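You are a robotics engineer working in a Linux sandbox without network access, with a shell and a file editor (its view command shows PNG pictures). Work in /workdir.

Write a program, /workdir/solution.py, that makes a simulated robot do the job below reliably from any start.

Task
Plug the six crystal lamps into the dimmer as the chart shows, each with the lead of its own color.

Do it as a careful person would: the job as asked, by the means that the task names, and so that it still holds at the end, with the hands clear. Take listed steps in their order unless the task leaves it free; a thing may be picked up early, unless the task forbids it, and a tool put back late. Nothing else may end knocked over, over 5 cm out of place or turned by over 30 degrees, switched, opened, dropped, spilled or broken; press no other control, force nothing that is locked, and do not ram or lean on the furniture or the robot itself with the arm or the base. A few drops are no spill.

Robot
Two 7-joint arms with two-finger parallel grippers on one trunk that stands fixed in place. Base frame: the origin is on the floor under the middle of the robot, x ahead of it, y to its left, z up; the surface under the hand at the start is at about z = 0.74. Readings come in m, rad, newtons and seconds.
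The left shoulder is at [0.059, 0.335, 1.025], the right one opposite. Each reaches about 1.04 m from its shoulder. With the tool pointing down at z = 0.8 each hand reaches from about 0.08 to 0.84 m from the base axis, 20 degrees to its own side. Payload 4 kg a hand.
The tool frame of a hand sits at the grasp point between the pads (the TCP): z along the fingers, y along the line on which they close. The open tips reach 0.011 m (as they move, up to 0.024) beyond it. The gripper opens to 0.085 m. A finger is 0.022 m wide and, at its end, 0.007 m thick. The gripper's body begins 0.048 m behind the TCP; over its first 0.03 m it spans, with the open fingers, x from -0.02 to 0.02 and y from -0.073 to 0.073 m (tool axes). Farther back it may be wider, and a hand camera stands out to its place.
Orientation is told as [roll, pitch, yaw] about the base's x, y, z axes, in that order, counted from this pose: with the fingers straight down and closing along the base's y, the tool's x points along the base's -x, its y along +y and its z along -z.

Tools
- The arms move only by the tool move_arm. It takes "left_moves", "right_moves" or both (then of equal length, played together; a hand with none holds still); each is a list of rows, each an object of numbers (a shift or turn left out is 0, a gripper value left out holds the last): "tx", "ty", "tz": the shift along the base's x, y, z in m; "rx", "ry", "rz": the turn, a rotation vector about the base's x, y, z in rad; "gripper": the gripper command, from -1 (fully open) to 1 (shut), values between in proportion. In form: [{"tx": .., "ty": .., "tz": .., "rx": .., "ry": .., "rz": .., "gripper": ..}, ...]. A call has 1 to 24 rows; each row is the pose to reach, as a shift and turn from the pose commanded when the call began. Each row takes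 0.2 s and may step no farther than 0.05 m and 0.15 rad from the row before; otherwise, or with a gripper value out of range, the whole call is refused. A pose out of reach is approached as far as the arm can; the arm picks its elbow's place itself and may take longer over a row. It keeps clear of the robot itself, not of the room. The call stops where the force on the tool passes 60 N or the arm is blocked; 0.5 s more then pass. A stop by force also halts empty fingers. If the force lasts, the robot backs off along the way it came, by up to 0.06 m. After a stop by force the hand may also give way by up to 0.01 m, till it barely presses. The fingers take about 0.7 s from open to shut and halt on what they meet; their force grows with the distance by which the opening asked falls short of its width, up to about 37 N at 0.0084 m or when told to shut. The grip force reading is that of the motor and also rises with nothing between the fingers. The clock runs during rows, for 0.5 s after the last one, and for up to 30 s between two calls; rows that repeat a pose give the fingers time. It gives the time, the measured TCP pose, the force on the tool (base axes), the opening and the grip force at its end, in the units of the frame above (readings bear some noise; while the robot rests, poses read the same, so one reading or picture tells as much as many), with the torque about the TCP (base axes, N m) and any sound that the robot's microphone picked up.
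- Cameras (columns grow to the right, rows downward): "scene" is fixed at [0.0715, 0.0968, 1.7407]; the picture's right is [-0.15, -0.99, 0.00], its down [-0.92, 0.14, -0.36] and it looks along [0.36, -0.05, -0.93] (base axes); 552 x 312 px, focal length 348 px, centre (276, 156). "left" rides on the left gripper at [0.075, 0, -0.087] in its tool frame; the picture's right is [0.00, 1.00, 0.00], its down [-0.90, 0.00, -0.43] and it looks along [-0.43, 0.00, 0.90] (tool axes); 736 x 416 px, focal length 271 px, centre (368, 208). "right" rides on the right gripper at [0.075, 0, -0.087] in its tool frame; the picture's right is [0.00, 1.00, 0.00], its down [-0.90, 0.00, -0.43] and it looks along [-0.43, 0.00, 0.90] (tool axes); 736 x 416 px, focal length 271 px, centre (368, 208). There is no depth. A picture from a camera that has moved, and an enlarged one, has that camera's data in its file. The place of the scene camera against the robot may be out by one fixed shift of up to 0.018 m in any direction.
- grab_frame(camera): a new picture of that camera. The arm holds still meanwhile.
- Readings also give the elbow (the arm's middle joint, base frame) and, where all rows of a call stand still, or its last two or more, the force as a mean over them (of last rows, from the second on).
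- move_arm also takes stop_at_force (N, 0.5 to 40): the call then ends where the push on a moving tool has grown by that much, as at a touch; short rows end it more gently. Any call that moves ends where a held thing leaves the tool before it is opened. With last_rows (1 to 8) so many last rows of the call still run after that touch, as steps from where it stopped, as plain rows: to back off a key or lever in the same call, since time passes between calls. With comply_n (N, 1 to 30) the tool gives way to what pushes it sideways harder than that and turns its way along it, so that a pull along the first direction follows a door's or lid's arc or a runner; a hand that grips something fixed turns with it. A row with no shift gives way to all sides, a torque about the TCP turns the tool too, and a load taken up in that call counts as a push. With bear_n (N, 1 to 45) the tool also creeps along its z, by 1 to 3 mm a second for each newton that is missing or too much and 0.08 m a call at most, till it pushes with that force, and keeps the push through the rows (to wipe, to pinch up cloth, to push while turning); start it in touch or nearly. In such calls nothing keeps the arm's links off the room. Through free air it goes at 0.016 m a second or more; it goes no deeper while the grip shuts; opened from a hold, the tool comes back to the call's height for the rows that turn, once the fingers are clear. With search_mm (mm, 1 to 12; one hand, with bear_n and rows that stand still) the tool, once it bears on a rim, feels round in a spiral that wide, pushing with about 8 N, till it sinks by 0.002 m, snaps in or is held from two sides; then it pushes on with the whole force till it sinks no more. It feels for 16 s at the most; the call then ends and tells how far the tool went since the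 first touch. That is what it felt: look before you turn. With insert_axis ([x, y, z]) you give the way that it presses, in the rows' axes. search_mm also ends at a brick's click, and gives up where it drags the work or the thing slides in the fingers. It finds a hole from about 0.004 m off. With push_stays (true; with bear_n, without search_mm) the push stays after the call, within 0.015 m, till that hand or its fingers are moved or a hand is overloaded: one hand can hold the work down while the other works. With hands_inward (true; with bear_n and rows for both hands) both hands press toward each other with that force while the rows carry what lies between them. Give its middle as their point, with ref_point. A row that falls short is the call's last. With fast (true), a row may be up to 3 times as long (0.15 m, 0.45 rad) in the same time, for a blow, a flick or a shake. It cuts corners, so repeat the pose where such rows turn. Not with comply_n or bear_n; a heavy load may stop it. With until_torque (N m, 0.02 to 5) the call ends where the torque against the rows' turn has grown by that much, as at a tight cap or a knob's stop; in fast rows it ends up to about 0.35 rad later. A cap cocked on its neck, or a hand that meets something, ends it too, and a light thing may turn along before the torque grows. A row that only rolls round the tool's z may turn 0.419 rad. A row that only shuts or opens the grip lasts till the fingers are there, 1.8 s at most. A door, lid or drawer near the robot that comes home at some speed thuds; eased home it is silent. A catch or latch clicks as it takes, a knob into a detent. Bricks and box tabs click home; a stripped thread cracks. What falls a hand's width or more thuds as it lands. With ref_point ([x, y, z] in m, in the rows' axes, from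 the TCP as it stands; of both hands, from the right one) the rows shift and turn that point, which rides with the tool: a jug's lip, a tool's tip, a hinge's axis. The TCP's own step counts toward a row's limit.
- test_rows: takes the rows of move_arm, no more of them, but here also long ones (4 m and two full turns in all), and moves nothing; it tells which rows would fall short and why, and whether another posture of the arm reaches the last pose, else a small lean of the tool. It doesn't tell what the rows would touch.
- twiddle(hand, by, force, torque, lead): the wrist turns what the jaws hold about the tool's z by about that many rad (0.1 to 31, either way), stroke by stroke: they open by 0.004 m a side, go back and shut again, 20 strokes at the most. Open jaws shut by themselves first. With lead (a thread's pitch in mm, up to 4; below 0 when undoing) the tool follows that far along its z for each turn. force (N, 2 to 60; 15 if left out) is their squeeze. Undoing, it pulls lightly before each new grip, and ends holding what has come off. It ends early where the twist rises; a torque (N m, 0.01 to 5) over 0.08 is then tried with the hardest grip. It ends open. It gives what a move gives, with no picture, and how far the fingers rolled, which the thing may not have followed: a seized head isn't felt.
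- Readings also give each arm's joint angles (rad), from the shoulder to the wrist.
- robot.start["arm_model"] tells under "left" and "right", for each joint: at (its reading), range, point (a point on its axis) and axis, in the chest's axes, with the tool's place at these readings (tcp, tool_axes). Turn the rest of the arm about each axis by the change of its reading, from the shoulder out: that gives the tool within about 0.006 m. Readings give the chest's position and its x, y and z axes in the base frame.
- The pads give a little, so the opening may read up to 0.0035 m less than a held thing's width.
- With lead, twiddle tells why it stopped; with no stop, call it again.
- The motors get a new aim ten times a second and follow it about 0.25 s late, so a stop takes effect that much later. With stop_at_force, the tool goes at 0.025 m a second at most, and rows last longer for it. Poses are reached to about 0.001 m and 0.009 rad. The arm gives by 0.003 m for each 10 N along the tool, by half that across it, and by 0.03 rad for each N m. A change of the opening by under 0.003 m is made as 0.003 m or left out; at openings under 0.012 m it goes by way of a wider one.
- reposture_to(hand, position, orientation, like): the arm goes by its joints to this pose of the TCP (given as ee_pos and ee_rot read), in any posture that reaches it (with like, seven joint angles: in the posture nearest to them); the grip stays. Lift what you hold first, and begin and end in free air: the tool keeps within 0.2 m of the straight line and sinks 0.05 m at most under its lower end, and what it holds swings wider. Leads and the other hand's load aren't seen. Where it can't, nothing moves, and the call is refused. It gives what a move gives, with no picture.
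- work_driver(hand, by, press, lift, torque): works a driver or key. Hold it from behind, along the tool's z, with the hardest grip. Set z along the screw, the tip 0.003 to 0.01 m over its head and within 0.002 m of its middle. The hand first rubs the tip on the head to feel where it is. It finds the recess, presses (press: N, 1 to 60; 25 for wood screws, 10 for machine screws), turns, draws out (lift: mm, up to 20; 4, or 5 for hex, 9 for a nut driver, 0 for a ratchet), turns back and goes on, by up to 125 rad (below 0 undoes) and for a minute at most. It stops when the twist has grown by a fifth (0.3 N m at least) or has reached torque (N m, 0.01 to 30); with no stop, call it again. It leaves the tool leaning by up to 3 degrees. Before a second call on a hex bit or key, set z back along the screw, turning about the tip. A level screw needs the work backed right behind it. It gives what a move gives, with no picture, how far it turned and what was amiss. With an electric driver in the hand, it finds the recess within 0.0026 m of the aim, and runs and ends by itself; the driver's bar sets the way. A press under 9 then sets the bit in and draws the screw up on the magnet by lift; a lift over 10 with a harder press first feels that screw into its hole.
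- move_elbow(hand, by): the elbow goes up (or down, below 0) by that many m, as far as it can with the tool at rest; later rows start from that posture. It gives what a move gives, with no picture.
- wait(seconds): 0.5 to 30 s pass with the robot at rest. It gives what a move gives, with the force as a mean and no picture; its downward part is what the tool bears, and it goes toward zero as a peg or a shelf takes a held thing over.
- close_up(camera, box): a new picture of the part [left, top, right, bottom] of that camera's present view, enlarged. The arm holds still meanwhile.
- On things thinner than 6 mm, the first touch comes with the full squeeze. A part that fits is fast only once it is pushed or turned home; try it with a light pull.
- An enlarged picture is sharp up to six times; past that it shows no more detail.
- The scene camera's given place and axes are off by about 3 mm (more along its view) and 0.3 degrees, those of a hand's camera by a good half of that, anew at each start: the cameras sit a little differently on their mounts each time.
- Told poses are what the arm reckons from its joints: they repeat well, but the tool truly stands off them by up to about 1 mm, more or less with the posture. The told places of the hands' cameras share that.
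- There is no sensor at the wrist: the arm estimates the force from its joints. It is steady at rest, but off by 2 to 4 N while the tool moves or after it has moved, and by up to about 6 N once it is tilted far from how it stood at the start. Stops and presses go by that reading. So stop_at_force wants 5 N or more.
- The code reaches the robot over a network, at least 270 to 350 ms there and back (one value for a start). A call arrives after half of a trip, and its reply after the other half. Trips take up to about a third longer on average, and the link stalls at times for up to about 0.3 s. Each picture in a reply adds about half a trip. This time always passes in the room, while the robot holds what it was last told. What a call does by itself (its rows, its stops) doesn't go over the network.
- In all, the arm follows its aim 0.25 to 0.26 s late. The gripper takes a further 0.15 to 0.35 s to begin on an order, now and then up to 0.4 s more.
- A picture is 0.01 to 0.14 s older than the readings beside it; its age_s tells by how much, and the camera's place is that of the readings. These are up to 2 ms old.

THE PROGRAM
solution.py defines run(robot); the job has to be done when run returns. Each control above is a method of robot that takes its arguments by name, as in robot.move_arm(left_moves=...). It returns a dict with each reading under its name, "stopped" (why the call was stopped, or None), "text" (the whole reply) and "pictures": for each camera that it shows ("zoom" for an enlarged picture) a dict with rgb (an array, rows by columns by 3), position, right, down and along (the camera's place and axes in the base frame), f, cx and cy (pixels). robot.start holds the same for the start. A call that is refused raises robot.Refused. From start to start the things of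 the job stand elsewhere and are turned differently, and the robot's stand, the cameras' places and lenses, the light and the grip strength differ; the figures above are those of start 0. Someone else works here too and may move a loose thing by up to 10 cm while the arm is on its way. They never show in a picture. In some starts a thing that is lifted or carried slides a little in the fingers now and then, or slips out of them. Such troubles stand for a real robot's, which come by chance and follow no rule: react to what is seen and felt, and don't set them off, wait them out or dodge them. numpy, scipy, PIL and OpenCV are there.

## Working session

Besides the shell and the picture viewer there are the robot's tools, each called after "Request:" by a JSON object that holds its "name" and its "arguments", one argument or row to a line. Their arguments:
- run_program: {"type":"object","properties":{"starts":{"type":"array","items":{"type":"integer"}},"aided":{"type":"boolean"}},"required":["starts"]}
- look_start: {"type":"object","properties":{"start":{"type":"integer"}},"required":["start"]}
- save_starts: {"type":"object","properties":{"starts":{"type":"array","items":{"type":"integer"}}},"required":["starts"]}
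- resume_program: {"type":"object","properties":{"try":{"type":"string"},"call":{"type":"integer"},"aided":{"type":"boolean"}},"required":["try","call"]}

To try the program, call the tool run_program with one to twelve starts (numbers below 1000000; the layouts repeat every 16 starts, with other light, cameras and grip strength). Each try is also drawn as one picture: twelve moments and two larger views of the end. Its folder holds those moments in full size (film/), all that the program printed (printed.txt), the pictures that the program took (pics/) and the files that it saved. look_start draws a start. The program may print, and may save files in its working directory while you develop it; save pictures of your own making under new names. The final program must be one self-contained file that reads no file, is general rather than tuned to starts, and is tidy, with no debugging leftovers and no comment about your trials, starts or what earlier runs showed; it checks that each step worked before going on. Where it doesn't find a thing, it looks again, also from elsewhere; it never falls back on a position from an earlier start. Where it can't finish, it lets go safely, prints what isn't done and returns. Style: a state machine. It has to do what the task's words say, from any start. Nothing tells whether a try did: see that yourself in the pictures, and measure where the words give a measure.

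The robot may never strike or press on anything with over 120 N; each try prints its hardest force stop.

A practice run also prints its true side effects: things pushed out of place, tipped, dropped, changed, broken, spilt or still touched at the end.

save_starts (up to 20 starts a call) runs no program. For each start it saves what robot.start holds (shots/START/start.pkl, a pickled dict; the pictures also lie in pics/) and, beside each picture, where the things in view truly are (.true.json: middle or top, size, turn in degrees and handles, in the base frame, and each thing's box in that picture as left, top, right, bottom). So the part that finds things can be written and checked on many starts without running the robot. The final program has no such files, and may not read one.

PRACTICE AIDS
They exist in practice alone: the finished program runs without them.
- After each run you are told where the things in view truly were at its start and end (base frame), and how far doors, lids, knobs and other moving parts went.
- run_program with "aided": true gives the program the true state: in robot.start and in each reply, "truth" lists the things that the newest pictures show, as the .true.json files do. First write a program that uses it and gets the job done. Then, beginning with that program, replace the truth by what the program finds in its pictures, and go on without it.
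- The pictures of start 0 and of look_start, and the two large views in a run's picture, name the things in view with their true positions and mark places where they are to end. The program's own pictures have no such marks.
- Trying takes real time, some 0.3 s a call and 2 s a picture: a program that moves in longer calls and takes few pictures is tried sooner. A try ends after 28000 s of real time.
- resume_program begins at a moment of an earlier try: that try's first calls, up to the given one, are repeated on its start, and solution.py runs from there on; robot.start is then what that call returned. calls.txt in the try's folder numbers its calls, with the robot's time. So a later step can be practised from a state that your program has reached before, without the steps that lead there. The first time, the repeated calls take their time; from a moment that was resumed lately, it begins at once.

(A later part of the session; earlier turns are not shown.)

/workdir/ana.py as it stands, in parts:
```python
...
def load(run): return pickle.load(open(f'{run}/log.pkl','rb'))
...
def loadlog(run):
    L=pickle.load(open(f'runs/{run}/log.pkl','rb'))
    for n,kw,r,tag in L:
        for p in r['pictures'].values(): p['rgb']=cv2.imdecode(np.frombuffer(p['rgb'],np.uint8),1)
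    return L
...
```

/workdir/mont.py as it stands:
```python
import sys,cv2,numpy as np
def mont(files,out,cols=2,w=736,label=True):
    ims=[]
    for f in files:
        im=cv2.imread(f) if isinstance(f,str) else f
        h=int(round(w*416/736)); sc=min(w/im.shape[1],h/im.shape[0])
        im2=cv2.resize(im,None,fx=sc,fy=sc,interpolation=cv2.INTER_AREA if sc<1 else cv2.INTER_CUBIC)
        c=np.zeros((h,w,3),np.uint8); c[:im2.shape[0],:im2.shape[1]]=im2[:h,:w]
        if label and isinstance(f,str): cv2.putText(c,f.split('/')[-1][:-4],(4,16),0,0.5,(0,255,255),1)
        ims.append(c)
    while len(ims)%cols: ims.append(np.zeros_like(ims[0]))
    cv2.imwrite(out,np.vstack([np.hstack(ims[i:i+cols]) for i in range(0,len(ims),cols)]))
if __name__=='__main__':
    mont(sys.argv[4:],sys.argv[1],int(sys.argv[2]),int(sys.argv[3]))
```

Request:
{"name": "run_program", "arguments": {
  "starts": [8,0,9,10,11,12,13,14,15],
  "aided": true
}}

```text
start 8: the program ran to its end; ended at 781 s after 423 calls; force stops 0; side effects: none; picture: runs/019_start8/film.png
truly, at the start (base frame, m): yellow lead middle [0.348, 0.347, 0.743]; yellow plug middle [0.46, 0.382, 0.746], turned -89.0 degrees; yellow plug middle [0.461, 0.314, 0.746], turned -89.0 degrees; purple lead middle [0.304, 0.081, 0.743]; purple plug middle [0.409, 0.136, 0.746], turned -79.0 degrees; purple plug middle [0.422, 0.069, 0.746], turned -79.0 degrees; pink lead middle [0.384, 0.103, 0.748]; pink plug middle [0.498, 0.111, 0.746], turned -102.0 degrees; pink plug middle [0.484, 0.044, 0.746], turned -102.0 degrees; green lead middle [0.343, -0.05, 0.743]; green plug middle [0.45, -0.1, 0.746], turned -99.0 degrees; green plug middle [0.46, -0.033, 0.746], turned -99.0 degrees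; white lead middle [0.309, -0.142, 0.743]; white plug middle [0.396, -0.222, 0.746], turned -116.0 degrees; white plug middle [0.426, -0.16, 0.746], turned -116.0 degrees; blue lead middle [0.329, -0.322, 0.743]
truly, at the end (base frame, m): yellow lead middle [0.449, 0.114, 0.755]; yellow plug middle [0.534, 0.255, 0.77], turned -90.0 degrees; yellow plug middle [0.534, -0.026, 0.77], turned -90.0 degrees; purple lead middle [0.45, 0.213, 0.753]; purple plug middle [0.534, 0.355, 0.77], turned -90.0 degrees; purple plug middle [0.534, 0.073, 0.769], turned -90.0 degrees; pink lead middle [0.441, -0.045, 0.755]; pink plug middle [0.534, 0.039, 0.77], turned -90.0 degrees; pink plug middle [0.534, -0.175, 0.77], turned -90.0 degrees; green lead middle [0.442, 0.025, 0.756]; green plug middle [0.534, -0.06, 0.77], turned -90.0 degrees; green plug middle [0.534, 0.155, 0.77], turned -90.0 degrees; white lead middle [0.45, -0.234, 0.753]; white plug middle [0.534, -0.375, 0.77], turned -90.0 degrees; white plug middle [0.534, -0.093, 0.77], turned -90.0 degrees; blue lead middle [0.448, -0.134, 0.757]

start 0: the program ran to its end; ended at 944 s after 504 calls; force stops 0; side effects: none; picture: runs/019_start0/film.png
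truly, at the start (base frame, m): yellow lead middle [0.375, 0.312, 0.743]; yellow plug middle [0.468, 0.383, 0.746], turned -69.0 degrees; yellow plug middle [0.492, 0.32, 0.746], turned -69.0 degrees; purple lead middle [0.259, 0.116, 0.741]; purple plug middle [0.377, 0.117, 0.747], turned -106.0 degrees; purple plug middle [0.358, 0.052, 0.746], turned -106.0 degrees; pink lead middle [0.365, 0.099, 0.743]; pink plug middle [0.483, 0.097, 0.746], turned -107.0 degrees; pink plug middle [0.462, 0.032, 0.746], turned -108.0 degrees; green lead middle [0.37, -0.08, 0.743]; green plug middle [0.474, -0.135, 0.746], turned -101.0 degrees; green plug middle [0.488, -0.068, 0.746], turned -101.0 degrees; white lead middle [0.273, -0.199, 0.742]; white plug middle [0.39, -0.203, 0.746], turned -75.0 degrees; white plug middle [0.373, -0.138, 0.746], turned -75.0 degrees; blue lead middle [0.377, -0.352, 0.743]
truly, at the end (base frame, m): yellow lead middle [0.451, 0.112, 0.751]; yellow plug middle [0.534, 0.255, 0.77], turned -90.0 degrees; yellow plug middle [0.534, -0.026, 0.77], turned -91.0 degrees; purple lead middle [0.477, 0.211, 0.764]; purple plug middle [0.534, 0.073, 0.77], turned -90.0 degrees; pink lead middle [0.436, -0.058, 0.751]; pink plug middle [0.534, 0.039, 0.77], turned -90.0 degrees; pink plug middle [0.534, -0.175, 0.77], turned -90.0 degrees; green lead middle [0.463, 0.089, 0.757]; green plug middle [0.534, -0.059, 0.77], turned -90.0 degrees; green plug middle [0.534, 0.155, 0.77], turned -90.0 degrees; white lead middle [0.449, -0.234, 0.755]; white plug middle [0.534, -0.375, 0.77], turned -90.0 degrees; white plug middle [0.534, -0.093, 0.77], turned -90.0 degrees; blue lead middle [0.449, -0.134, 0.755]; blue plug middle [0.534, -0.275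, 0.77], turned -90.0 degrees

start 9: the program ran to its end; ended at 795 s after 422 calls; force stops 0; side effects: none; picture: runs/019_start9/film.png
truly, at the start (base frame, m): yellow lead middle [0.376, 0.336, 0.743]; yellow plug middle [0.483, 0.385, 0.746], turned -82.0 degrees; yellow plug middle [0.492, 0.318, 0.746], turned -82.0 degrees; purple lead middle [0.348, 0.176, 0.744]; purple plug middle [0.436, 0.251, 0.746], turned -61.0 degrees; purple plug middle [0.467, 0.191, 0.746], turned -69.0 degrees; pink lead middle [0.368, 0.116, 0.744]; pink plug middle [0.485, 0.124, 0.746], turned -104.0 degrees; pink plug middle [0.471, 0.057, 0.746], turned -100.0 degrees; green lead middle [0.355, -0.004, 0.743]; green plug middle [0.443, -0.082, 0.746], turned -115.0 degrees; green plug middle [0.472, -0.02, 0.746], turned -115.0 degrees; white lead middle [0.317, -0.193, 0.743]; white plug middle [0.426, -0.237, 0.746], turned -96.0 degrees; white plug middle [0.433, -0.17, 0.746], turned -96.0 degrees; blue lead middle [0.344, -0.283, 0.743]
truly, at the end (base frame, m): yellow lead middle [0.455, 0.121, 0.754]; yellow plug middle [0.533, 0.255, 0.77], turned -90.0 degrees; yellow plug middle [0.534, -0.026, 0.769], turned -90.0 degrees; purple lead middle [0.465, 0.192, 0.759]; purple plug middle [0.533, 0.355, 0.77], turned -89.0 degrees; purple plug middle [0.534, 0.073, 0.769], turned -90.0 degrees; pink lead middle [0.449, -0.037, 0.755]; pink plug middle [0.533, 0.04, 0.77], turned -91.0 degrees; pink plug middle [0.534, -0.175, 0.769], turned -90.0 degrees; green lead middle [0.444, 0.03, 0.754]; green plug middle [0.534, -0.059, 0.769], turned -90.0 degrees; green plug middle [0.534, 0.155, 0.77], turned -90.0 degrees; white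 lead middle [0.45, -0.233, 0.753]; white plug middle [0.534, -0.375, 0.77], turned -91.0 degrees; white plug middle [0.534, -0.092, 0.77], turned -90.0 degrees; blue lead middle [0.449, -0.135, 0.756]

start 10: the program ran to its end; ended at 924 s after 504 calls; force stops 0; side effects: none; picture: runs/019_start10/film.png
truly, at the start (base frame, m): yellow lead middle [0.273, 0.335, 0.743]; yellow plug middle [0.389, 0.359, 0.746], turned -95.0 degrees; yellow plug middle [0.382, 0.291, 0.746], turned -95.0 degrees; purple lead middle [0.328, 0.254, 0.743]; purple plug middle [0.45, 0.253, 0.746], turned -115.0 degrees; purple plug middle [0.421, 0.192, 0.746], turned -115.0 degrees; pink lead middle [0.273, 0.077, 0.743]; pink plug middle [0.392, 0.081, 0.746], turned -94.0 degrees; pink plug middle [0.375, 0.033, 0.746], turned -98.0 degrees; green lead middle [0.335, -0.034, 0.743]; green plug middle [0.418, -0.118, 0.746], turned -119.0 degrees; green plug middle [0.452, -0.058, 0.746], turned -118.0 degrees; white lead middle [0.327, -0.252, 0.743]; white plug middle [0.446, -0.251, 0.746], turned -77.0 degrees; white plug middle [0.424, -0.188, 0.746], turned -68.0 degrees; blue lead middle [0.307, -0.391, 0.743]
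truly, at the end (base frame, m): yellow lead middle [0.399, 0.121, 0.757]; yellow plug middle [0.483, 0.255, 0.769], turned -90.0 degrees; yellow plug middle [0.483, -0.027, 0.769], turned -90.0 degrees; purple lead middle [0.4, 0.212, 0.755]; purple plug middle [0.483, 0.073, 0.77], turned -90.0 degrees; pink lead middle [0.398, -0.046, 0.754]; pink plug middle [0.484, 0.04, 0.77], turned -90.0 degrees; pink plug middle [0.484, -0.175, 0.77], turned -90.0 degrees; green lead middle [0.393, 0.024, 0.753]; green plug middle [0.484, -0.059, 0.77], turned -90.0 degrees; green plug middle [0.483, 0.155, 0.769], turned -90.0 degrees; white lead middle [0.399, -0.233, 0.753]; white plug middle [0.484, -0.375, 0.769], turned -90.0 degrees; white plug middle [0.484, -0.093, 0.77], turned -90.0 degrees; blue lead middle [0.401, -0.137, 0.753]; blue plug middle [0.484, -0.275, 0.77], turned -90.0 degrees

start 11: the program ran to its end; ended at 834 s after 444 calls; force stops 0; side effects: none; picture: runs/019_start11/film.png
truly, at the start (base frame, m): yellow lead middle [0.262, 0.215, 0.742]; yellow plug middle [0.378, 0.241, 0.746], turned -94.0 degrees; yellow plug middle [0.371, 0.174, 0.746], turned -97.0 degrees; purple lead middle [0.345, 0.186, 0.743]; purple plug middle [0.458, 0.222, 0.746], turned -89.0 degrees; purple plug middle [0.458, 0.154, 0.746], turned -89.0 degrees; pink lead middle [0.346, 0.083, 0.743]; pink plug middle [0.464, 0.076, 0.746], turned -110.0 degrees; pink plug middle [0.441, 0.012, 0.746], turned -110.0 degrees; green lead middle [0.333, -0.069, 0.743]; green plug middle [0.439, -0.122, 0.746], turned -100.0 degrees; green plug middle [0.45, -0.055, 0.746], turned -100.0 degrees; white lead middle [0.269, -0.097, 0.743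]; white plug middle [0.375, -0.148, 0.746], turned -99.0 degrees; white plug middle [0.386, -0.081, 0.746], turned -99.0 degrees; blue lead middle [0.383, -0.387, 0.743]
truly, at the end (base frame, m): yellow lead middle [0.449, 0.114, 0.757]; yellow plug middle [0.534, 0.255, 0.77], turned -90.0 degrees; yellow plug middle [0.534, -0.026, 0.77], turned -90.0 degrees; purple lead middle [0.449, 0.213, 0.752]; purple plug middle [0.533, 0.073, 0.769], turned -90.0 degrees; pink lead middle [0.434, -0.064, 0.753]; pink plug middle [0.533, 0.039, 0.77], turned -89.0 degrees; pink plug middle [0.534, -0.175, 0.77], turned -89.0 degrees; green lead middle [0.434, 0.047, 0.752]; green plug middle [0.534, -0.059, 0.77], turned -90.0 degrees; green plug middle [0.534, 0.155, 0.77], turned -90.0 degrees; white lead middle [0.45, -0.233, 0.753]; white plug middle [0.534, -0.375, 0.77], turned -90.0 degrees; white plug middle [0.534, -0.092, 0.77], turned -90.0 degrees; blue lead middle [0.449, -0.133, 0.752]; blue plug middle [0.533, -0.275, 0.768], turned -90.0 degrees

start 12: the program ran to its end; ended at 819 s after 449 calls; force stops 0; side effects: none; picture: runs/019_start12/film.png
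truly, at the start (base frame, m): yellow lead middle [0.303, 0.16, 0.744]; yellow plug middle [0.378, 0.25, 0.747], turned -57.0 degrees; yellow plug middle [0.416, 0.193, 0.747], turned -56.0 degrees; purple lead middle [0.387, 0.194, 0.743]; purple plug middle [0.497, 0.237, 0.746], turned -86.0 degrees; purple plug middle [0.502, 0.169, 0.746], turned -86.0 degrees; pink lead middle [0.324, 0.038, 0.743]; pink plug middle [0.438, 0.069, 0.746], turned -92.0 degrees; pink plug middle [0.435, 0.001, 0.746], turned -92.0 degrees; green lead middle [0.384, -0.079, 0.743]; green plug middle [0.487, -0.136, 0.746], turned -103.0 degrees; green plug middle [0.502, -0.07, 0.746], turned -103.0 degrees; white lead middle [0.36, -0.264, 0.743]; white plug middle [0.478, -0.264, 0.746], turned -73.0 degrees; white plug middle [0.459, -0.199, 0.746], turned -73.0 degrees; blue lead middle [0.337, -0.37, 0.743]
truly, at the end (base frame, m): yellow lead middle [0.449, 0.114, 0.754]; yellow plug middle [0.534, 0.255, 0.77], turned -90.0 degrees; yellow plug middle [0.534, -0.026, 0.77], turned -91.0 degrees; purple lead middle [0.45, 0.214, 0.752]; purple plug middle [0.534, 0.355, 0.77], turned -90.0 degrees; purple plug middle [0.534, 0.073, 0.77], turned -91.0 degrees; pink lead middle [0.434, -0.068, 0.751]; pink plug middle [0.534, 0.039, 0.77], turned -89.0 degrees; pink plug middle [0.534, -0.175, 0.77], turned -90.0 degrees; green lead middle [0.434, 0.046, 0.753]; green plug middle [0.533, -0.059, 0.77], turned -90.0 degrees; green plug middle [0.534, 0.155, 0.77], turned -90.0 degrees; white lead middle [0.45, -0.228, 0.751]; white plug middle [0.533, -0.375, 0.769], turned -90.0 degrees; white plug middle [0.534, -0.092, 0.77], turned -90.0 degrees; blue lead middle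 [0.448, -0.134, 0.758]

start 13: the program ran to its end; ended at 865 s after 463 calls; force stops 0; side effects: none; picture: runs/019_start13/film.png
truly, at the start (base frame, m): yellow lead middle [0.249, 0.3, 0.74]; yellow plug middle [0.365, 0.319, 0.746], turned -97.0 degrees; yellow plug middle [0.356, 0.252, 0.746], turned -97.0 degrees; purple lead middle [0.249, 0.089, 0.74]; purple plug middle [0.36, 0.129, 0.746], turned -87.0 degrees; purple plug middle [0.364, 0.061, 0.747], turned -87.0 degrees; pink lead middle [0.364, 0.067, 0.743]; pink plug middle [0.45, 0.117, 0.746], turned -57.0 degrees; pink plug middle [0.487, 0.06, 0.746], turned -57.0 degrees; green lead middle [0.341, -0.093, 0.743]; green plug middle [0.451, -0.134, 0.746], turned -93.0 degrees; green plug middle [0.456, -0.066, 0.746], turned -93.0 degrees; white lead middle [0.311, -0.192, 0.743]; white plug middle [0.422, -0.232, 0.746], turned -93.0 degrees; white plug middle [0.426, -0.164, 0.746], turned -93.0 degrees; blue lead middle [0.321, -0.376, 0.743]
truly, at the end (base frame, m): yellow lead middle [0.449, 0.114, 0.753]; yellow plug middle [0.533, 0.255, 0.77], turned -90.0 degrees; yellow plug middle [0.534, -0.026, 0.77], turned -90.0 degrees; purple lead middle [0.451, 0.217, 0.753]; purple plug middle [0.533, 0.355, 0.77], turned -89.0 degrees; purple plug middle [0.533, 0.073, 0.769], turned -90.0 degrees; pink lead middle [0.446, -0.048, 0.754]; pink plug middle [0.533, 0.04, 0.769], turned -90.0 degrees; pink plug middle [0.533, -0.175, 0.769], turned -90.0 degrees; green lead middle [0.455, 0.012, 0.756]; green plug middle [0.534, -0.059, 0.77], turned -90.0 degrees; green plug middle [0.534, 0.155, 0.77], turned -89.0 degrees; white lead middle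 [0.465, -0.21, 0.76]; white plug middle [0.534, -0.375, 0.769], turned -90.0 degrees; white plug middle [0.534, -0.092, 0.77], turned -90.0 degrees; blue lead middle [0.453, -0.141, 0.756]

start 14: the program ran to its end; ended at 842 s after 432 calls; force stops 0; side effects: none; picture: runs/019_start14/film.png
truly, at the start (base frame, m): yellow lead middle [0.304, 0.195, 0.743]; yellow plug middle [0.412, 0.249, 0.746], turned -82.0 degrees; yellow plug middle [0.418, 0.182, 0.746], turned -85.0 degrees; purple lead middle [0.336, 0.19, 0.745]; purple plug middle [0.449, 0.219, 0.746], turned -92.0 degrees; purple plug middle [0.448, 0.15, 0.746], turned -93.0 degrees; pink lead middle [0.345, 0.077, 0.743]; pink plug middle [0.461, 0.097, 0.746], turned -97.0 degrees; pink plug middle [0.453, 0.03, 0.746], turned -97.0 degrees; green lead middle [0.328, -0.057, 0.743]; green plug middle [0.441, -0.091, 0.746], turned -90.0 degrees; green plug middle [0.441, -0.023, 0.746], turned -90.0 degrees; white lead middle [0.282, -0.137, 0.742]; white plug middle [0.372, -0.214, 0.746], turned -114.0 degrees; white plug middle [0.399, -0.151, 0.746], turned -114.0 degrees; blue lead middle [0.384, -0.432, 0.743]
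truly, at the end (base frame, m): yellow lead middle [0.449, 0.114, 0.755]; yellow plug middle [0.533, 0.255, 0.77], turned -90.0 degrees; yellow plug middle [0.534, -0.026, 0.77], turned -90.0 degrees; purple lead middle [0.45, 0.214, 0.754]; purple plug middle [0.534, 0.073, 0.77], turned -90.0 degrees; pink lead middle [0.443, -0.041, 0.755]; pink plug middle [0.534, 0.04, 0.77], turned -90.0 degrees; pink plug middle [0.534, -0.175, 0.77], turned -90.0 degrees; green lead middle [0.441, 0.026, 0.754]; green plug middle [0.534, -0.059, 0.77], turned -90.0 degrees; green plug middle [0.534, 0.155, 0.77], turned -90.0 degrees; white lead middle [0.45, -0.233, 0.753]; white plug middle [0.534, -0.375, 0.77], turned -90.0 degrees; white plug middle [0.534, -0.092, 0.77], turned -90.0 degrees; blue lead middle [0.449, -0.134, 0.756]; blue plug middle [0.534, -0.275, 0.77], turned -90.0 degrees

start 15: the program ran to its end; ended at 801 s after 417 calls; force stops 0; side effects: none; picture: runs/019_start15/film.png
truly, at the start (base frame, m): yellow lead middle [0.257, 0.243, 0.741]; yellow plug middle [0.344, 0.323, 0.746], turned -64.0 degrees; yellow plug middle [0.374, 0.261, 0.746], turned -65.0 degrees; purple lead middle [0.362, 0.205, 0.745]; purple plug middle [0.48, 0.225, 0.746], turned -87.0 degrees; purple plug middle [0.469, 0.163, 0.746], turned -99.0 degrees; pink lead middle [0.368, 0.094, 0.743]; pink plug middle [0.486, 0.098, 0.746], turned -103.0 degrees; pink plug middle [0.468, 0.033, 0.746], turned -106.0 degrees; green lead middle [0.346, -0.062, 0.743]; green plug middle [0.445, -0.126, 0.746], turned -106.0 degrees; green plug middle [0.464, -0.061, 0.746], turned -106.0 degrees; white lead middle [0.342, -0.218, 0.743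]; white plug middle [0.457, -0.245, 0.746], turned -87.0 degrees; white plug middle [0.453, -0.177, 0.746], turned -87.0 degrees; blue lead middle [0.379, -0.353, 0.743]
truly, at the end (base frame, m): yellow lead middle [0.449, 0.115, 0.755]; yellow plug middle [0.533, 0.255, 0.769], turned -89.0 degrees; yellow plug middle [0.534, -0.026, 0.77], turned -91.0 degrees; purple lead middle [0.45, 0.213, 0.753]; purple plug middle [0.534, 0.073, 0.77], turned -90.0 degrees; pink lead middle [0.437, -0.056, 0.752]; pink plug middle [0.534, 0.04, 0.77], turned -90.0 degrees; pink plug middle [0.534, -0.174, 0.77], turned -91.0 degrees; green lead middle [0.434, 0.047, 0.752]; green plug middle [0.534, -0.059, 0.77], turned -90.0 degrees; green plug middle [0.534, 0.155, 0.77], turned -90.0 degrees; white lead middle [0.45, -0.231, 0.752]; white plug middle [0.534, -0.374, 0.77], turned -91.0 degrees; white plug middle [0.533, -0.092, 0.77], turned -89.0 degrees; blue lead middle [0.474, -0.136, 0.764]; blue plug middle [0.534, -0.275, 0.77], turned -90.0 degrees
```

```bash
cd /workdir && python3 tr.py 019_
```

```text
== runs/019_start0 calls 504 t 944 done 12 F 0.5475 mid -0.009
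102 purple-p L (-0.152,-0.019) y-0.2 m0.20 ap1 y-0.3 m0.05 g@110 STOP
114 purple-l L (-0.145,-0.009) y0.4 m0.32 ap2 y-0.7 m0.06 g@126 STOP
130 purple-p L (-0.152,-0.020) y-0.2 m0.18 ap1 y-0.3 m0.05 g@138 STOP TOW@142
149 purple-l L (-0.173,0.001) y-0.7 m0.08 ap1 y-0.6 m0.05 g@157 STOP TOW@161
168 pink-p L (-0.125,0.078) y0.5 m0.12 ap1 y0.5 m0.11 TOW@176
335 purple-l L (-0.110,0.003) y0.1 m0.28 ap1 y-0.1 m0.36 TOW@343
check@396  firm: -0.5 -0.2 -0.2 -0.0 -0.0 -0.1 -0.3 -0.3 -0.1 -0.1 -0.3 -0.1
== runs/019_start10 calls 504 t 924 done 12 F 0.4958 mid -0.012
169 blue-l R (-0.101,-0.284) y-1.3 m0.07 ap1 y-1.3 m0.05 TOW@177
227 pink-p L (-0.074,0.114) y0.9 m0.07 ap1 y0.8 m0.12 TOW@235
239 pink-p L (-0.074,0.114) y0.8 m0.07 ap1 y0.8 m0.13 TOW@247
251 pink-p L (-0.074,0.114) y0.8 m0.07 ap1 y0.8 m0.12 TOW@259
264 pink-p L (-0.073,0.115) y0.8 m0.09 ap1 y0.9 m0.05 g@272 13.3 ERR[carry@278: the left arm was stopped] RECOVER@278
324 pink-p L (-0.045,0.121) y0.8 m0.09 ap1 y0.8 m0.07 TOW@332
358 purple-p L (-0.022,0.157) y-0.6 m0.09 ap1 y-0.6 m0.13 TOW@366
check@395  firm: 1.6 1.1 1.6 1.4 1.5 1.4 1.6 2.0 1.5 -8.0 2.5! 1.8 1.6
== runs/019_start11 calls 444 t 834 done 12 F 0.5468 mid -0.008
172 white-p R (-0.092,-0.026) y-0.1 m0.12 ap1 y-0.1 m0.07 TOW@180
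297 yellow-p L (-0.127,0.211) y0.1 m0.06 ap1 y0.1 m0.06 TOW@305
check@335  firm: 0.2 0.3 0.6 0.2 -8.8 1.2! 0.3 0.1 0.3 0.4 0.8 0.3 0.7
== runs/019_start12 calls 449 t 819 done 12 F 0.5462 mid -0.010
194 yellow-l L (-0.141,0.263) y1.5 m0.11 ap1 y1.5 m0.07 TOW@202
297 blue-l R (-0.128,-0.303) y-1.6 m0.11 ap1 y-1.6 m0.05 TOW@305
312 blue-l R (-0.102,-0.268) y-1.4 m0.07 ap1 y-1.4 m0.08 g@320 12.7 insert@327 [-7. -0.3 -1.1] [-2.2 -0.4 -1.2] [-3.9 -0.2 -2.1] [ 1. -0.1 -1.9]S
check@341  firm: -0.9 -0.6 -0.8 -0.1 -0.2 -0.1 0.8 0.8 1.1 0.7 0.9 1.0
== runs/019_start13 calls 463 t 865 done 12 F 0.5466 mid -0.011
106 purple-p L (-0.135,0.012) y-0.2 m0.09 ap1 y-0.1 m0.07 TOW@114
185 purple-p L (-0.126,0.082) y0.2 m0.14 ap1 y0.2 m0.07 g@193 STOP TOW@197
202 purple-p L (-0.119,0.080) y-0.9 m0.07 ap1 y-0.8 m0.06 g@210 13.2 insert@217 [-8. -0.1 2.6] [-7.4 -0.2 2.9] [-2.9 -0.5 -2. ] [ 2.6 -0.6 -0.7]S
253 green-p R (-0.082,-0.149) y-0.8 m0.08 ap1 y-0.8 m0.05 TOW@262
check@355  firm: 1.1 1.1 1.4 1.4 1.2 1.5 -0.9 -0.9 -0.9 -1.1 -1.0 -0.7
== runs/019_start14 calls 432 t 841 done 12 F 0.5461 mid -0.008
171 purple-p L (-0.096,0.153) y-0.7 m0.07 ap1 y-0.8 m0.06 g@179 13.2 insert@186 [-5.2 -0.2 1.5] [-3.4 -0.4 1.6] [-3.4 -0.4 1.8] seat@196 [ 1.8 -1.1 -3.7]S
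288 yellow-p L (-0.126,0.180) y-0.1 m0.15 ap1 y-0.1 m0.14 TOW@296
check@324  firm: 0.6 0.9 1.2 1.3 0.8 0.9 1.3 1.2 1.5 1.5 1.6 2.0
== runs/019_start15 calls 417 t 801 done 12 F 0.5469 mid -0.012
check@309  firm: -0.0 0.1 0.2 0.2 0.2 0.1 0.4 0.3 0.1 0.2 0.4 0.7
== runs/019_start8 calls 423 t 781 done 12 F 0.5470 mid -0.010
193 purple-l L (-0.135,0.139) y0.6 m0.25 ap1 y0.6 m0.18 TOW@201
check@314  firm: -1.8 -2.2 -2.5 -11.1 -1.3! -2.2 -2.4 0.8 0.8 0.8 0.9 1.1 0.8
== runs/019_start9 calls 422 t 794 done 12 F 0.5471 mid -0.009
193 purple-l L (-0.134,0.160) y1.2 m0.12 ap1 y1.2 m0.09 TOW@201
check@312  firm: -1.5 -1.9 -1.0 -2.0 -11.1 -0.1~! -1.8 0.0 0.1 0.2 0.4 0.6 0.2
```

View /workdir/runs/019_start10/film.png

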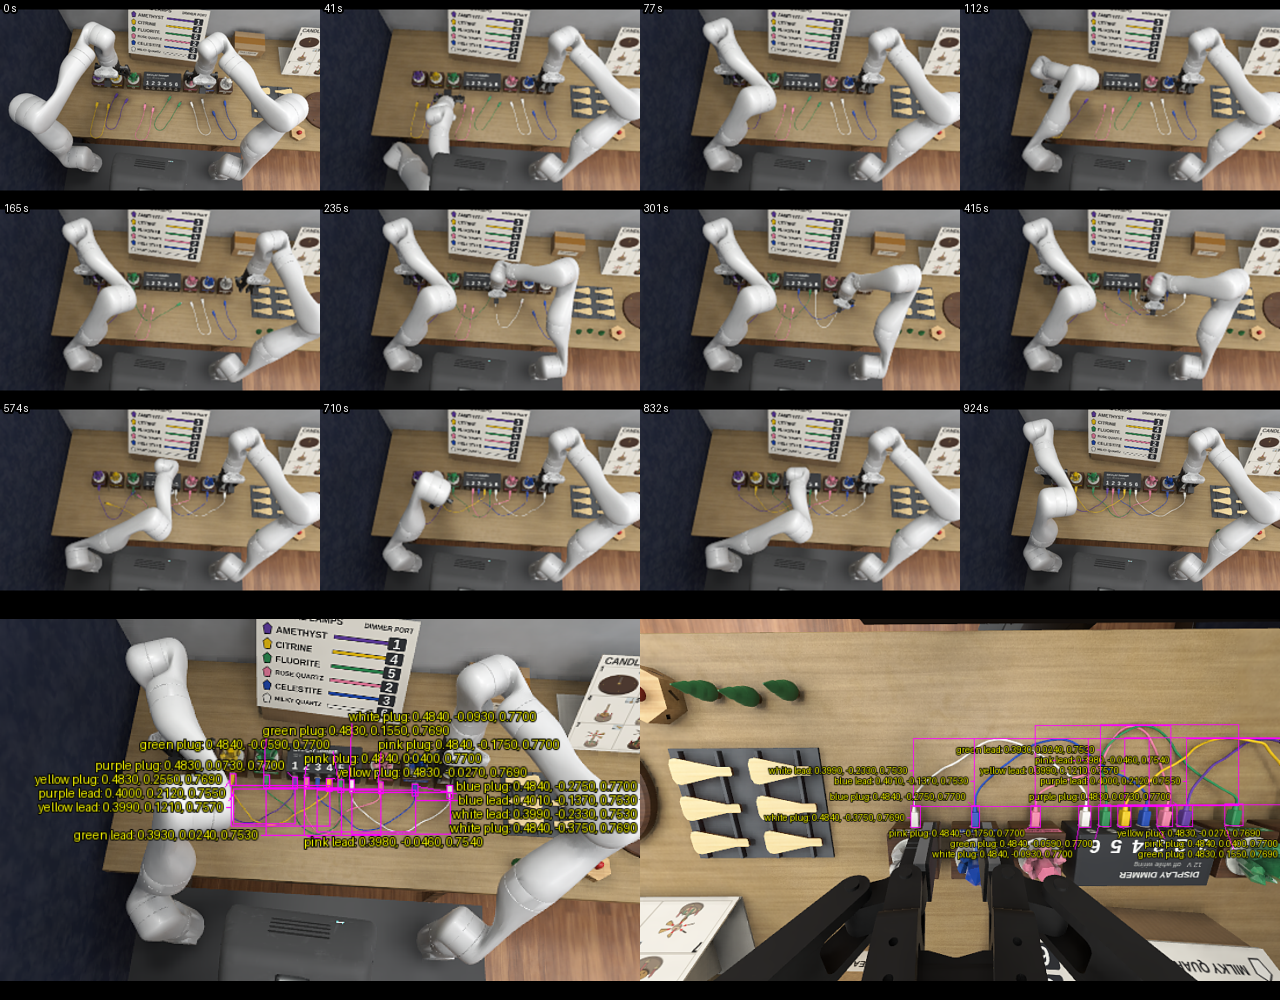

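```bash
cd /workdir && cat ev.py pv.py && cat runs/019_start10/printed.txt | head; ls runs/019_start10
```

```text
import sys
from ana import *
np.set_printoptions(precision=3,suppress=True,linewidth=200)
L=loadlog(sys.argv[1]); a,b=int(sys.argv[2]),int(sys.argv[3]); col=sys.argv[4] if len(sys.argv)>4 else None
for i in range(a-1,b):
    n,kw,r,tag=L[i]; h='left' if 'left_moves' in kw or kw.get('camera')=='left' or kw.get('hand')=='left' else 'right'
    s=f"{i+1} {tag} {n[:4]} {h[0]}"
    if h+'_ee_pos' in r: s+=f" {np.array(r[h+'_ee_pos'])} {np.round(r[h+'_ee_rot'],2)} F{np.round(r[h+'_ft_force']).astype(int)} g{r[h+'_finger_gap']*1000:.1f} {r['stopped'] or ''} {r.get('heard') or ''} "+' '.join(x[:110] for x in extra(r) if 'reach' in x or 'short' in x or 'lean' in x)
    if col and 'truth' in r: s+=' '+' '.join(f"{np.round(np.array(t['centre'])*1000,1)}y{t['yaw']+90:.0f}t{t.get('tilt',0):.0f}" for t in r['truth'] if t['name']==col+' plug')
    print(s)
import sys
from ana import *
from mont import mont
# pv.py run:call[:x0,y0,x1,y1] ...   (pictures turned upright)
ims=[];C={}
for a in sys.argv[1:]:
    run,c,*box=a.split(':'); c=int(c)
    if run not in C: C[run]=loadlog(run)
    L=C[run]
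    i=max(i for i in range(c) if L[i][0] in('grab_frame','close_up')) if not L[c-1][2]['pictures'] else c-1
    P=L[i][2]['pictures']; cam=L[i][1].get('camera'); p=P.get('zoom') or P.get(cam) or P[box[0] if box and box[0] in P else list(P)[0]]
    im=p['rgb'][:250,120:616] if not box else p['rgb']
    im=np.ascontiguousarray(im[::-1,::-1,::-1]); cv2.putText(im,f'{run[-7:]} {i+1}',(4,14),0,0.45,(0,255,255),1); ims.append(im)
mont(ims,'v/a.png',2 if len(ims)<5 else 3,736 if len(ims)<5 else 600,False)
calls.txt
film
film.png
log.pkl
pics
printed.txt
solution.py
trace.pkl
```

```bash
cd /workdir && python3 ev.py 019_start0 108 116 purple; echo; python3 ev.py 019_start0 126 130 purple; echo;  python3 ev.py 019_start10 233 240 pink; python3 ev.py 019_start10 272 283 pink;  python3 pv.py 019_start0:110 019_start0:126 019_start10:235 019_start10:272
```

```text
108 approach move l [ 0.4   -0.019  0.9  ] [ 0.   -0.1  -0.16] F[ 3  1 -1] g24.1    [403.  -1. 747.]y-39t87 [392. -21. 746.]y-18t90
109 approach move l [ 0.401 -0.019  0.84 ] [ 0.   -0.11 -0.15] F[ 2  1 -1] g24.1    [403.  -1. 747.]y-39t87 [392. -21. 746.]y-18t90
110 approach grab l [403.  -1. 747.]y-39t87 [392. -21. 746.]y-18t90
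111 grasp move l [ 0.386 -0.019  0.79 ] [ 0.   -0.09 -0.31] F[1 0 0] g24.1    [403.  -1. 747.]y-39t87 [392. -21. 746.]y-18t90
112 grasp move l [ 0.386 -0.019  0.776] [ 0.   -0.1  -0.31] F[ 1  0 -1] g24.1 stopped in row 1 (left hand): the force on the tool changed by as much as was asked; the commanded pose now lies on the row's line, as far along as the tool got   [403.  -1. 747.]y-39t90 [393. -21. 746.]y-19t90
113 grasp move l [ 0.386 -0.019  0.776] [ 0.   -0.1  -0.31] F[ 1  0 -1] g24.1    [403.  -1. 747.]y-39t89 [393. -21. 746.]y-19t90
114 grasp move l [ 0.387 -0.019  0.812] [ 0.   -0.1  -0.31] F[ 1  1 -1] g24.1    [404.  -1. 747.]y-39t87 [393. -21. 746.]y-18t90
115 look move l [ 0.386 -0.019  0.88 ] [-0.   -0.1  -0.31] F[ 2  1 -2] g24.1    [404.  -1. 747.]y-39t87 [393. -21. 746.]y-18t90
116 look move l [0.468 0.299 1.039] [0.  0.2 0. ] F[1 0 0] g24.1    [404.  -1. 747.]y-39t87 [393. -21. 746.]y-18t90

126 approach grab l [404.  -1. 747.]y-39t87 [393. -21. 746.]y-18t90
127 grasp move l [0.399 0.003 0.789] [ 0.   -0.09 -0.68] F[ 1 -1  0] g24.1    [404.  -1. 747.]y-39t87 [393. -21. 746.]y-18t90
128 grasp move l [0.399 0.003 0.776] [ 0.   -0.1  -0.68] F[2 0 0] g23.4 stopped in row 1 (left hand): the force on the tool changed by as much as was asked; the commanded pose now lies on the row's line, as far along as the tool got   [404.  -2. 747.]y-38t87 [393. -22. 746.]y-18t90
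129 grasp move l [0.399 0.002 0.776] [ 0.   -0.1  -0.68] F[ 2  0 -1] g24.1    [404.  -2. 747.]y-39t87 [393. -22. 746.]y-18t90
130 grasp move l [0.399 0.002 0.81 ] [ 0.   -0.1  -0.68] F[2 0 0] g24.1    [404.  -2. 747.]y-39t87 [393. -22. 746.]y-18t90

233 approach move l [0.426 0.118 0.901] [-0.   -0.09  0.86] F[1 0 1] g24.0    [423. 113. 746.]y47t90 [ 484. -175.  771.]y0t88
234 approach move l [0.425 0.118 0.839] [ 0.   -0.1   0.85] F[1 2 2] g24.0    [423. 113. 746.]y47t90 [ 484. -175.  771.]y0t88
235 approach grab l [423. 113. 746.]y47t90 [ 484. -175.  771.]y0t88
236 tow move l [0.357 0.036 0.786] [ 0.   -0.1   0.93] F[3 2 1] g24.0    [423. 113. 746.]y47t90 [ 484. -175.  771.]y0t88
237 tow move l [0.357 0.037 0.767] [-0.   -0.09  0.93] F[1 0 5] g24.0    [423. 113. 746.]y47t90 [ 484. -175.  771.]y0t88
238 tow move l [0.357 0.037 0.767] [-0.   -0.09  0.93] F[1 0 5] g24.0    [423. 113. 746.]y47t90 [ 484. -175.  771.]y0t88
239 tow move l [0.357 0.038 0.801] [-0.   -0.09  0.93] F[0 0 0] g24.0    [423. 113. 746.]y47t90 [ 484. -175.  771.]y0t88
240 look move l [0.356 0.036 0.879] [-0.   -0.1   0.93] F[1 0 2] g24.0    [423. 113. 746.]y47t90 [ 484. -175.  771.]y0t88
272 approach grab l [424. 115. 746.]y48t90 [ 484. -175.  770.]y0t88
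273 grasp move l [0.42  0.11  0.789] [-0.   -0.1   0.85] F[-1 -1  2] g22.8    [424. 115. 746.]y48t90 [ 484. -175.  770.]y0t88
274 grasp move l [0.421 0.11  0.769] [-0.   -0.1   0.86] F[ 2 -1  3] g22.8    [424. 115. 746.]y48t90 [ 484. -175.  770.]y0t88
275 grasp move l [0.42  0.11  0.769] [ 0.   -0.09  0.85] F[ 1 -1  2] g13.3    [424. 115. 747.]y49t90 [ 484. -175.  770.]y0t88
276 grasp move l [0.421 0.11  0.799] [ 0.   -0.09  0.85] F[3 0 0] g13.3    [425. 115. 776.]y49t90 [ 484. -175.  770.]y0t89
277 carry move l [0.409 0.109 0.833] [ 0.   -0.09  0.85] F[ 0 -1 -1] g13.3    [414. 115. 810.]y49t90 [ 484. -175.  770.]y-1t89
278 carry move l [0.413 0.05  0.829] [ 0.01 -0.1   0.04] F[2 2 0] g13.3 stopped in row 7 (left hand): the force on the tool changed by as much as was asked; the commanded pose now lies on the row's line, as far along as the tool got   [420.  51. 806.]y3t91 [ 484. -175.  770.]y-1t89
279 recover move l [0.412 0.088 0.83 ] [ 0.01 -0.1   0.04] F[-1  0  1] g13.3    [418.  89. 807.]y3t91 [ 484. -175.  770.]y-1t89
280 recover move l [0.412 0.088 0.769] [ 0.01 -0.1   0.04] F[1 1 3] g13.3    [419.  89. 747.]y3t91 [ 484. -175.  770.]y-1t89
281 recover move l [0.412 0.088 0.769] [ 0.01 -0.1   0.04] F[1 1 2] g24.0    [427.  95. 747.]y18t90 [ 484. -175.  770.]y-1t89
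282 recover move l [0.412 0.089 0.805] [ 0.01 -0.1   0.04] F[1 0 0] g24.0    [441. 108. 746.]y31t90 [ 484. -175.  770.]y-1t89
283 look move l [0.412 0.088 0.88 ] [ 0.01 -0.11  0.04] F[ 0  0 -1] g24.0    [452. 120. 746.]y41t90 [ 484. -175.  770.]y-1t89
```

View /workdir/v/a.png

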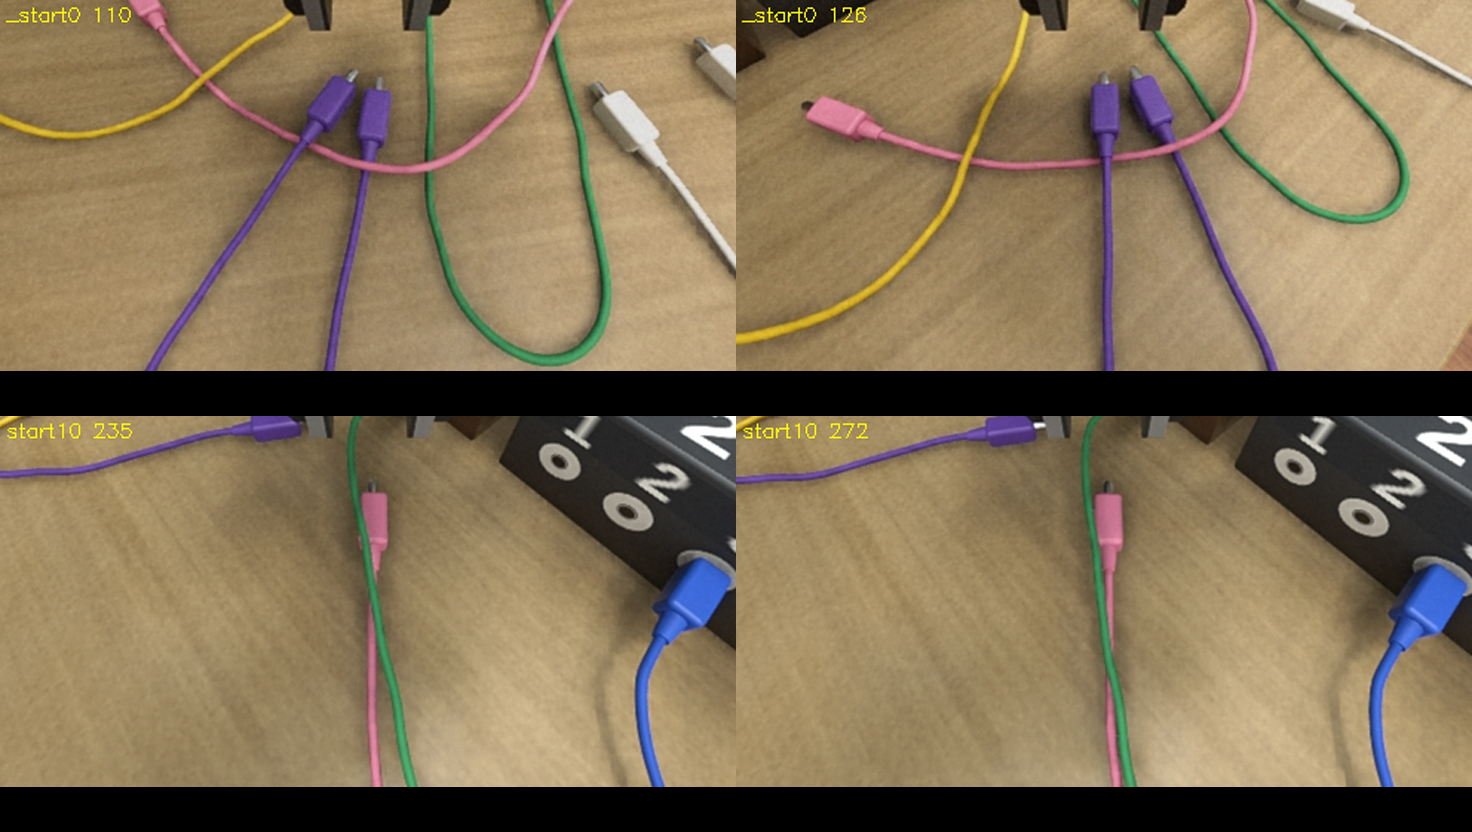

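```bash
cd /workdir && python3 - <<'E'
from ana import *
np.set_printoptions(precision=4,suppress=True,linewidth=200)
for run in ('019_start10','019_start11','019_start8','019_start9'):
    L=loadlog(run)
    idx=[i for i,(n,kw,r,t) in enumerate(L) if t=='firm' and kw.get('stop_at_force')==32]
    for i in idx:
        print(run)
        for j in range(i-4,i+3):
            n,kw,r,t=L[j]; h='left' if 'left_moves' in kw else 'right'
            print(' ',j+1,np.array(r[h+'_ee_pos']),np.round(r[h+'_ft_force'],1),'%.1f'%(r[h+'_finger_gap']*1000),kw.get('stop_at_force'),(r['stopped'] or '')[:30],r.get('heard'))
E
```

```text
019_start10
  481 [ 0.4474 -0.1743  0.8274] [0.5 1.3 1. ] 23.1 None  None
  482 [ 0.4457 -0.1758  0.7914] [-0.1  1.8  0.5] 23.1 10  None
  483 [ 0.4459 -0.1764  0.7917] [-0.3  1.8  0.5] 6.8 None  None
  484 [ 0.4484 -0.1766  0.7915] [-0.7  1.7  0. ] 6.8 20 stopped in row 9 (right hand): None
  485 [ 0.4589 -0.175   0.7938] [-3.2  1.   2.8] 6.8 32 stopped in row 15 (right hand) None
  486 [ 0.4571 -0.1751  0.794 ] [1.2 1.1 0.1] 6.8 None  None
  487 [ 0.4569 -0.175   0.7926] [1.1 1.5 0.1] 23.6 None  None
019_start11
  383 [0.4966 0.0398 0.8265] [1.9 2.3 0.3] 24.1 None  None
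  384 [0.4958 0.0388 0.7906] [-0.3 -0.7  1.6] 24.1 10  None
  385 [0.4961 0.0388 0.7911] [-0.3 -0.7  1.6] 7.8 None  None
  386 [0.4986 0.0391 0.791 ] [ 0.3 -0.1  1. ] 7.8 20 stopped in row 8 (left hand):  None
  387 [0.5086 0.0394 0.7909] [-2.3  1.2  3.1] 8.1 32 stopped in row 16 (left hand): None
  388 [0.5069 0.0391 0.7912] [1.5 1.2 1. ] 8.1 None  None
  389 [0.5067 0.0389 0.7912] [1.3 0.3 0.6] 24.1 None  None
019_start8
  355 [0.4945 0.0718 0.8251] [ 0.5 -0.3  1.4] 23.6 None  None
  356 [0.4928 0.0724 0.7897] [0.7 0.3 1.7] 23.6 10  None
  357 [0.4928 0.0722 0.79  ] [0.6 0.6 1.6] 7.2 None  None
  358 [0.4965 0.0713 0.7898] [ 1.6 -1.9  1.7] 7.2 20 stopped in row 9 (left hand):  None
  359 [0.5063 0.0721 0.7918] [-1.9  0.8  3.8] 7.2 32 stopped in row 16 (left hand): None
  360 [0.5041 0.0719 0.7916] [1.4 0.3 1.9] 7.6 None  None
  361 [0.504  0.0718 0.7915] [ 1.5 -0.4  1. ] 23.6 None  None
019_start9
  360 [0.4947 0.0397 0.8276] [-2.7 -0.9  0.6] 23.7 None  None
  361 [0.4944 0.0383 0.7916] [ 0.3 -0.3  0.5] 23.7 10  None
  362 [0.4945 0.0384 0.7915] [-0.7  0.3 -0.2] 7.6 None  None
  363 [0.4966 0.038  0.791 ] [-2.9  0.6  1.5] 7.6 20 stopped in row 9 (left hand):  None
  364 [0.5076 0.0389 0.7918] [-29.9   5.    9.8] 8.0 32  None
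  365 [0.5069 0.039  0.7912] [-13.1   1.6   2. ] 8.0 None  None
  366 [0.5067 0.0389 0.7914] [-7.9  1.1  0.8] 8.0 None  None
```

```bash
cd /workdir && cat ana.py | head -60; cat > t_slip.py <<'E'
import sys,glob,pickle
from ana import *
from scipy.spatial.transform import Rotation as R
np.set_printoptions(precision=1,suppress=True,linewidth=200)
for a in sys.argv[1:]:
  for run in sorted(glob.glob(f'runs/{a}*')):
    T=pickle.load(open(f'{run}/trace.pkl','rb')); L=pickle.load(open(f'{run}/log.pkl','rb'))
    for k,t in enumerate(T):
        if t['state']!='carry': continue
        h=t['hand']; col=t['end'][0]; out=[]
        for i in range(T[k-1]['n1']-2,min(t['n1']+3,len(L))):
            r=L[i][2]
            if 'truth' not in r or h+'_ee_pos' not in r: continue
            p=np.array(r[h+'_ee_pos']); M=R.from_euler('xyz',r[h+'_ee_rot']).as_matrix()
            c=[u for u in r['truth'] if u['name']==col+' plug']
            if not c: continue
            u=min(c,key=lambda u:np.linalg.norm(np.array(u['centre'])-p))
            if np.linalg.norm(np.array(u['centre'])-p)>0.06: continue
            out.append([*(M.T@(np.array(u['centre'])-p)*1000),u.get('tilt',0)])
        if out:
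            out=np.array(out); d=np.ptp(out,axis=0)
            if d[:3].max()>1.8 or d[3]>4: print(run[5:],t['n0'],t['end'],out[0],out[-1],d)
E
python3 t_slip.py 017_ 018_ 019_
```

```text
import pickle,numpy as np,cv2,json
def load(run): return pickle.load(open(f'{run}/log.pkl','rb'))
def pics(log): return [p for t,r in log for c,p in r.get('pictures',{}).items()]
def pic(path):
    p=json.load(open(path+'.json')); p={k:(np.array(v) if isinstance(v,list) else v) for k,v in p.items()}
    p['rgb']=cv2.imread(path+'.png')[:,:,::-1].copy(); return p
def ray(p,u,v):
    d=p['along']+p['right']*(u-p['cx'])/p['f']+p['down']*(v-p['cy'])/p['f']; return d/np.linalg.norm(d)
def proj(p,X):
    d=np.asarray(X)-p['position']; z=d@p['along']
    return np.stack([p['cx']+p['f']*(d@p['right'])/z,p['cy']+p['f']*(d@p['down'])/z],-1)
def tri(obs):
    A=np.zeros((3,3));b=np.zeros(3)
    for p,u,v in obs:
        d=ray(p,u,v);M=np.eye(3)-np.outer(d,d);A+=M;b+=M@p['position']
    X=np.linalg.solve(A,b); return X,[np.round(proj(p,X)-[u,v],1).tolist() for p,u,v in obs]
def rect(p,o,a,b,w,h,res):
    i,j=np.meshgrid(np.arange(w),np.arange(h))
    X=np.array(o)+i[...,None]*res*np.array(a)+j[...,None]*res*np.array(b)
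    uv=proj(p,X).astype(np.float32)
    return cv2.remap(p['rgb'],uv[...,0]-.5,uv[...,1]-.5,cv2.INTER_CUBIC)
def loadlog(run):
    L=pickle.load(open(f'runs/{run}/log.pkl','rb'))
    for n,kw,r,tag in L:
        for p in r['pictures'].values(): p['rgb']=cv2.imdecode(np.frombuffer(p['rgb'],np.uint8),1)
    return L
def extra(r): return [l for l in r['text'].split('\n') if not (l.startswith(('left_','right_','time','chest','stops so','hardest')) or 'joints allow' in l)]

def add_twists(L,run,Arm):
    import types,re
    st=int(re.search(r'start(\d+)',run).group(1)); S0=pickle.load(open(f'shots/{st%16}/start.pkl','rb')); last=S0
    for n,kw,r,tag in L:
        if 'left_ee_pos' in r: last=r
        if n in('grab_frame','close_up'):
            a=Arm(types.SimpleNamespace(start=S0),kw['camera'],[]); a.reply=last
            for p in r['pictures'].values(): p['twists']=a.twists()
017_start0 218 ('green', 'lamp') [  5.2  -0.2 -23.4  90. ] [  4.5   3.1 -22.2 104. ] [ 1.   3.6  1.5 14. ]
018_start4 183 ('white', 'lamp') [  3.9   0.2 -23.5  90. ] [  6.   -0.9 -23.5  90. ] [2.5 1.9 0.8 1. ]
018_start5 120 ('pink', 'lamp') [  3.6  -0.  -22.7  89. ] [  2.4  -1.6 -24.3  91. ] [2.3 2.6 1.7 2. ]
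018_start5 232 ('white', 'lamp') [  2.   -2.2 -22.5  90. ] [  5.6  -4.8 -23.8  90. ] [4.8 3.  1.4 0. ]
018_start5 278 ('white', 'lamp') [  3.2  -2.1 -22.5  90. ] [  4.5  -3.1 -23.8  90. ] [3.2 1.8 1.3 0. ]
018_start5 318 ('white', 'lamp') [  4.2  -1.8 -23.   90. ] [  6.9  -3.2 -24.7  90. ] [3.3 1.8 1.7 0. ]
018_start5 392 ('white', 'lamp') [  2.5  -1.5 -23.4  90. ] [  0.9  -1.9 -24.6  89. ] [2.3 0.9 1.3 1. ]
018_start7 387 ('green', 'lamp') [  5.9  -0.4 -23.2  90. ] [  4.5  -0.6 -16.8  99. ] [1.4 1.1 6.8 9. ]
019_start10 276 ('pink', 'port') [  4.1   0.6 -22.7  90. ] [ 12.9   6.1 -24.   90. ] [9.3 5.9 1.4 1. ]
019_start12 185 ('pink', 'port') [  4.7  -2.3 -23.   90. ] [  7.3  -1.8 -23.8  90. ] [2.7 1.  1.  0. ]
019_start12 244 ('yellow', 'lamp') [  5.2  -2.5 -22.   90. ] [  7.9  -0.5 -23.   90. ] [3.3 2.4 1.  1. ]
019_start13 344 ('white', 'lamp') [  3.4   1.3 -21.6  90. ] [  4.8   0.  -21.6  90. ] [2.5 2.  0.6 0. ]
019_start8 160 ('yellow', 'port') [  6.4   1.6 -22.1  90. ] [  6.9  -0.3 -22.5  90. ] [0.9 2.4 1.3 0. ]
019_start8 183 ('yellow', 'lamp') [  6.6  -2.  -22.8  90. ] [  7.3   0.8 -24.   90. ] [1.9 4.3 1.2 0. ]
019_start8 220 ('purple', 'lamp') [  6.3  -2.4 -22.4  90. ] [  6.8   1.7 -22.5  90. ] [1.5 4.3 0.8 0. ]
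019_start9 119 ('pink', 'port') [  6.6  -1.3 -21.7  90. ] [  6.9   0.5 -22.6  90. ] [0.5 2.  0.9 0. ]
019_start9 141 ('purple', 'port') [  4.4  -2.2 -22.9  90. ] [  6.6   0.4 -23.3  90. ] [2.2 2.7 1.1 0. ]
019_start9 161 ('yellow', 'port') [  6.7   1.1 -22.3  90. ] [  6.7  -0.  -22.5  90. ] [0.6 2.5 1.  1. ]
019_start9 183 ('yellow', 'lamp') [  6.5  -1.6 -22.5  90. ] [  6.8   1.  -23.1  90. ] [1.3 2.9 0.7 0. ]
019_start9 220 ('purple', 'lamp') [  6.1  -1.1 -22.8  90. ] [  6.7   1.3 -22.7  90. ] [0.9 3.4 1.1 0. ]
```

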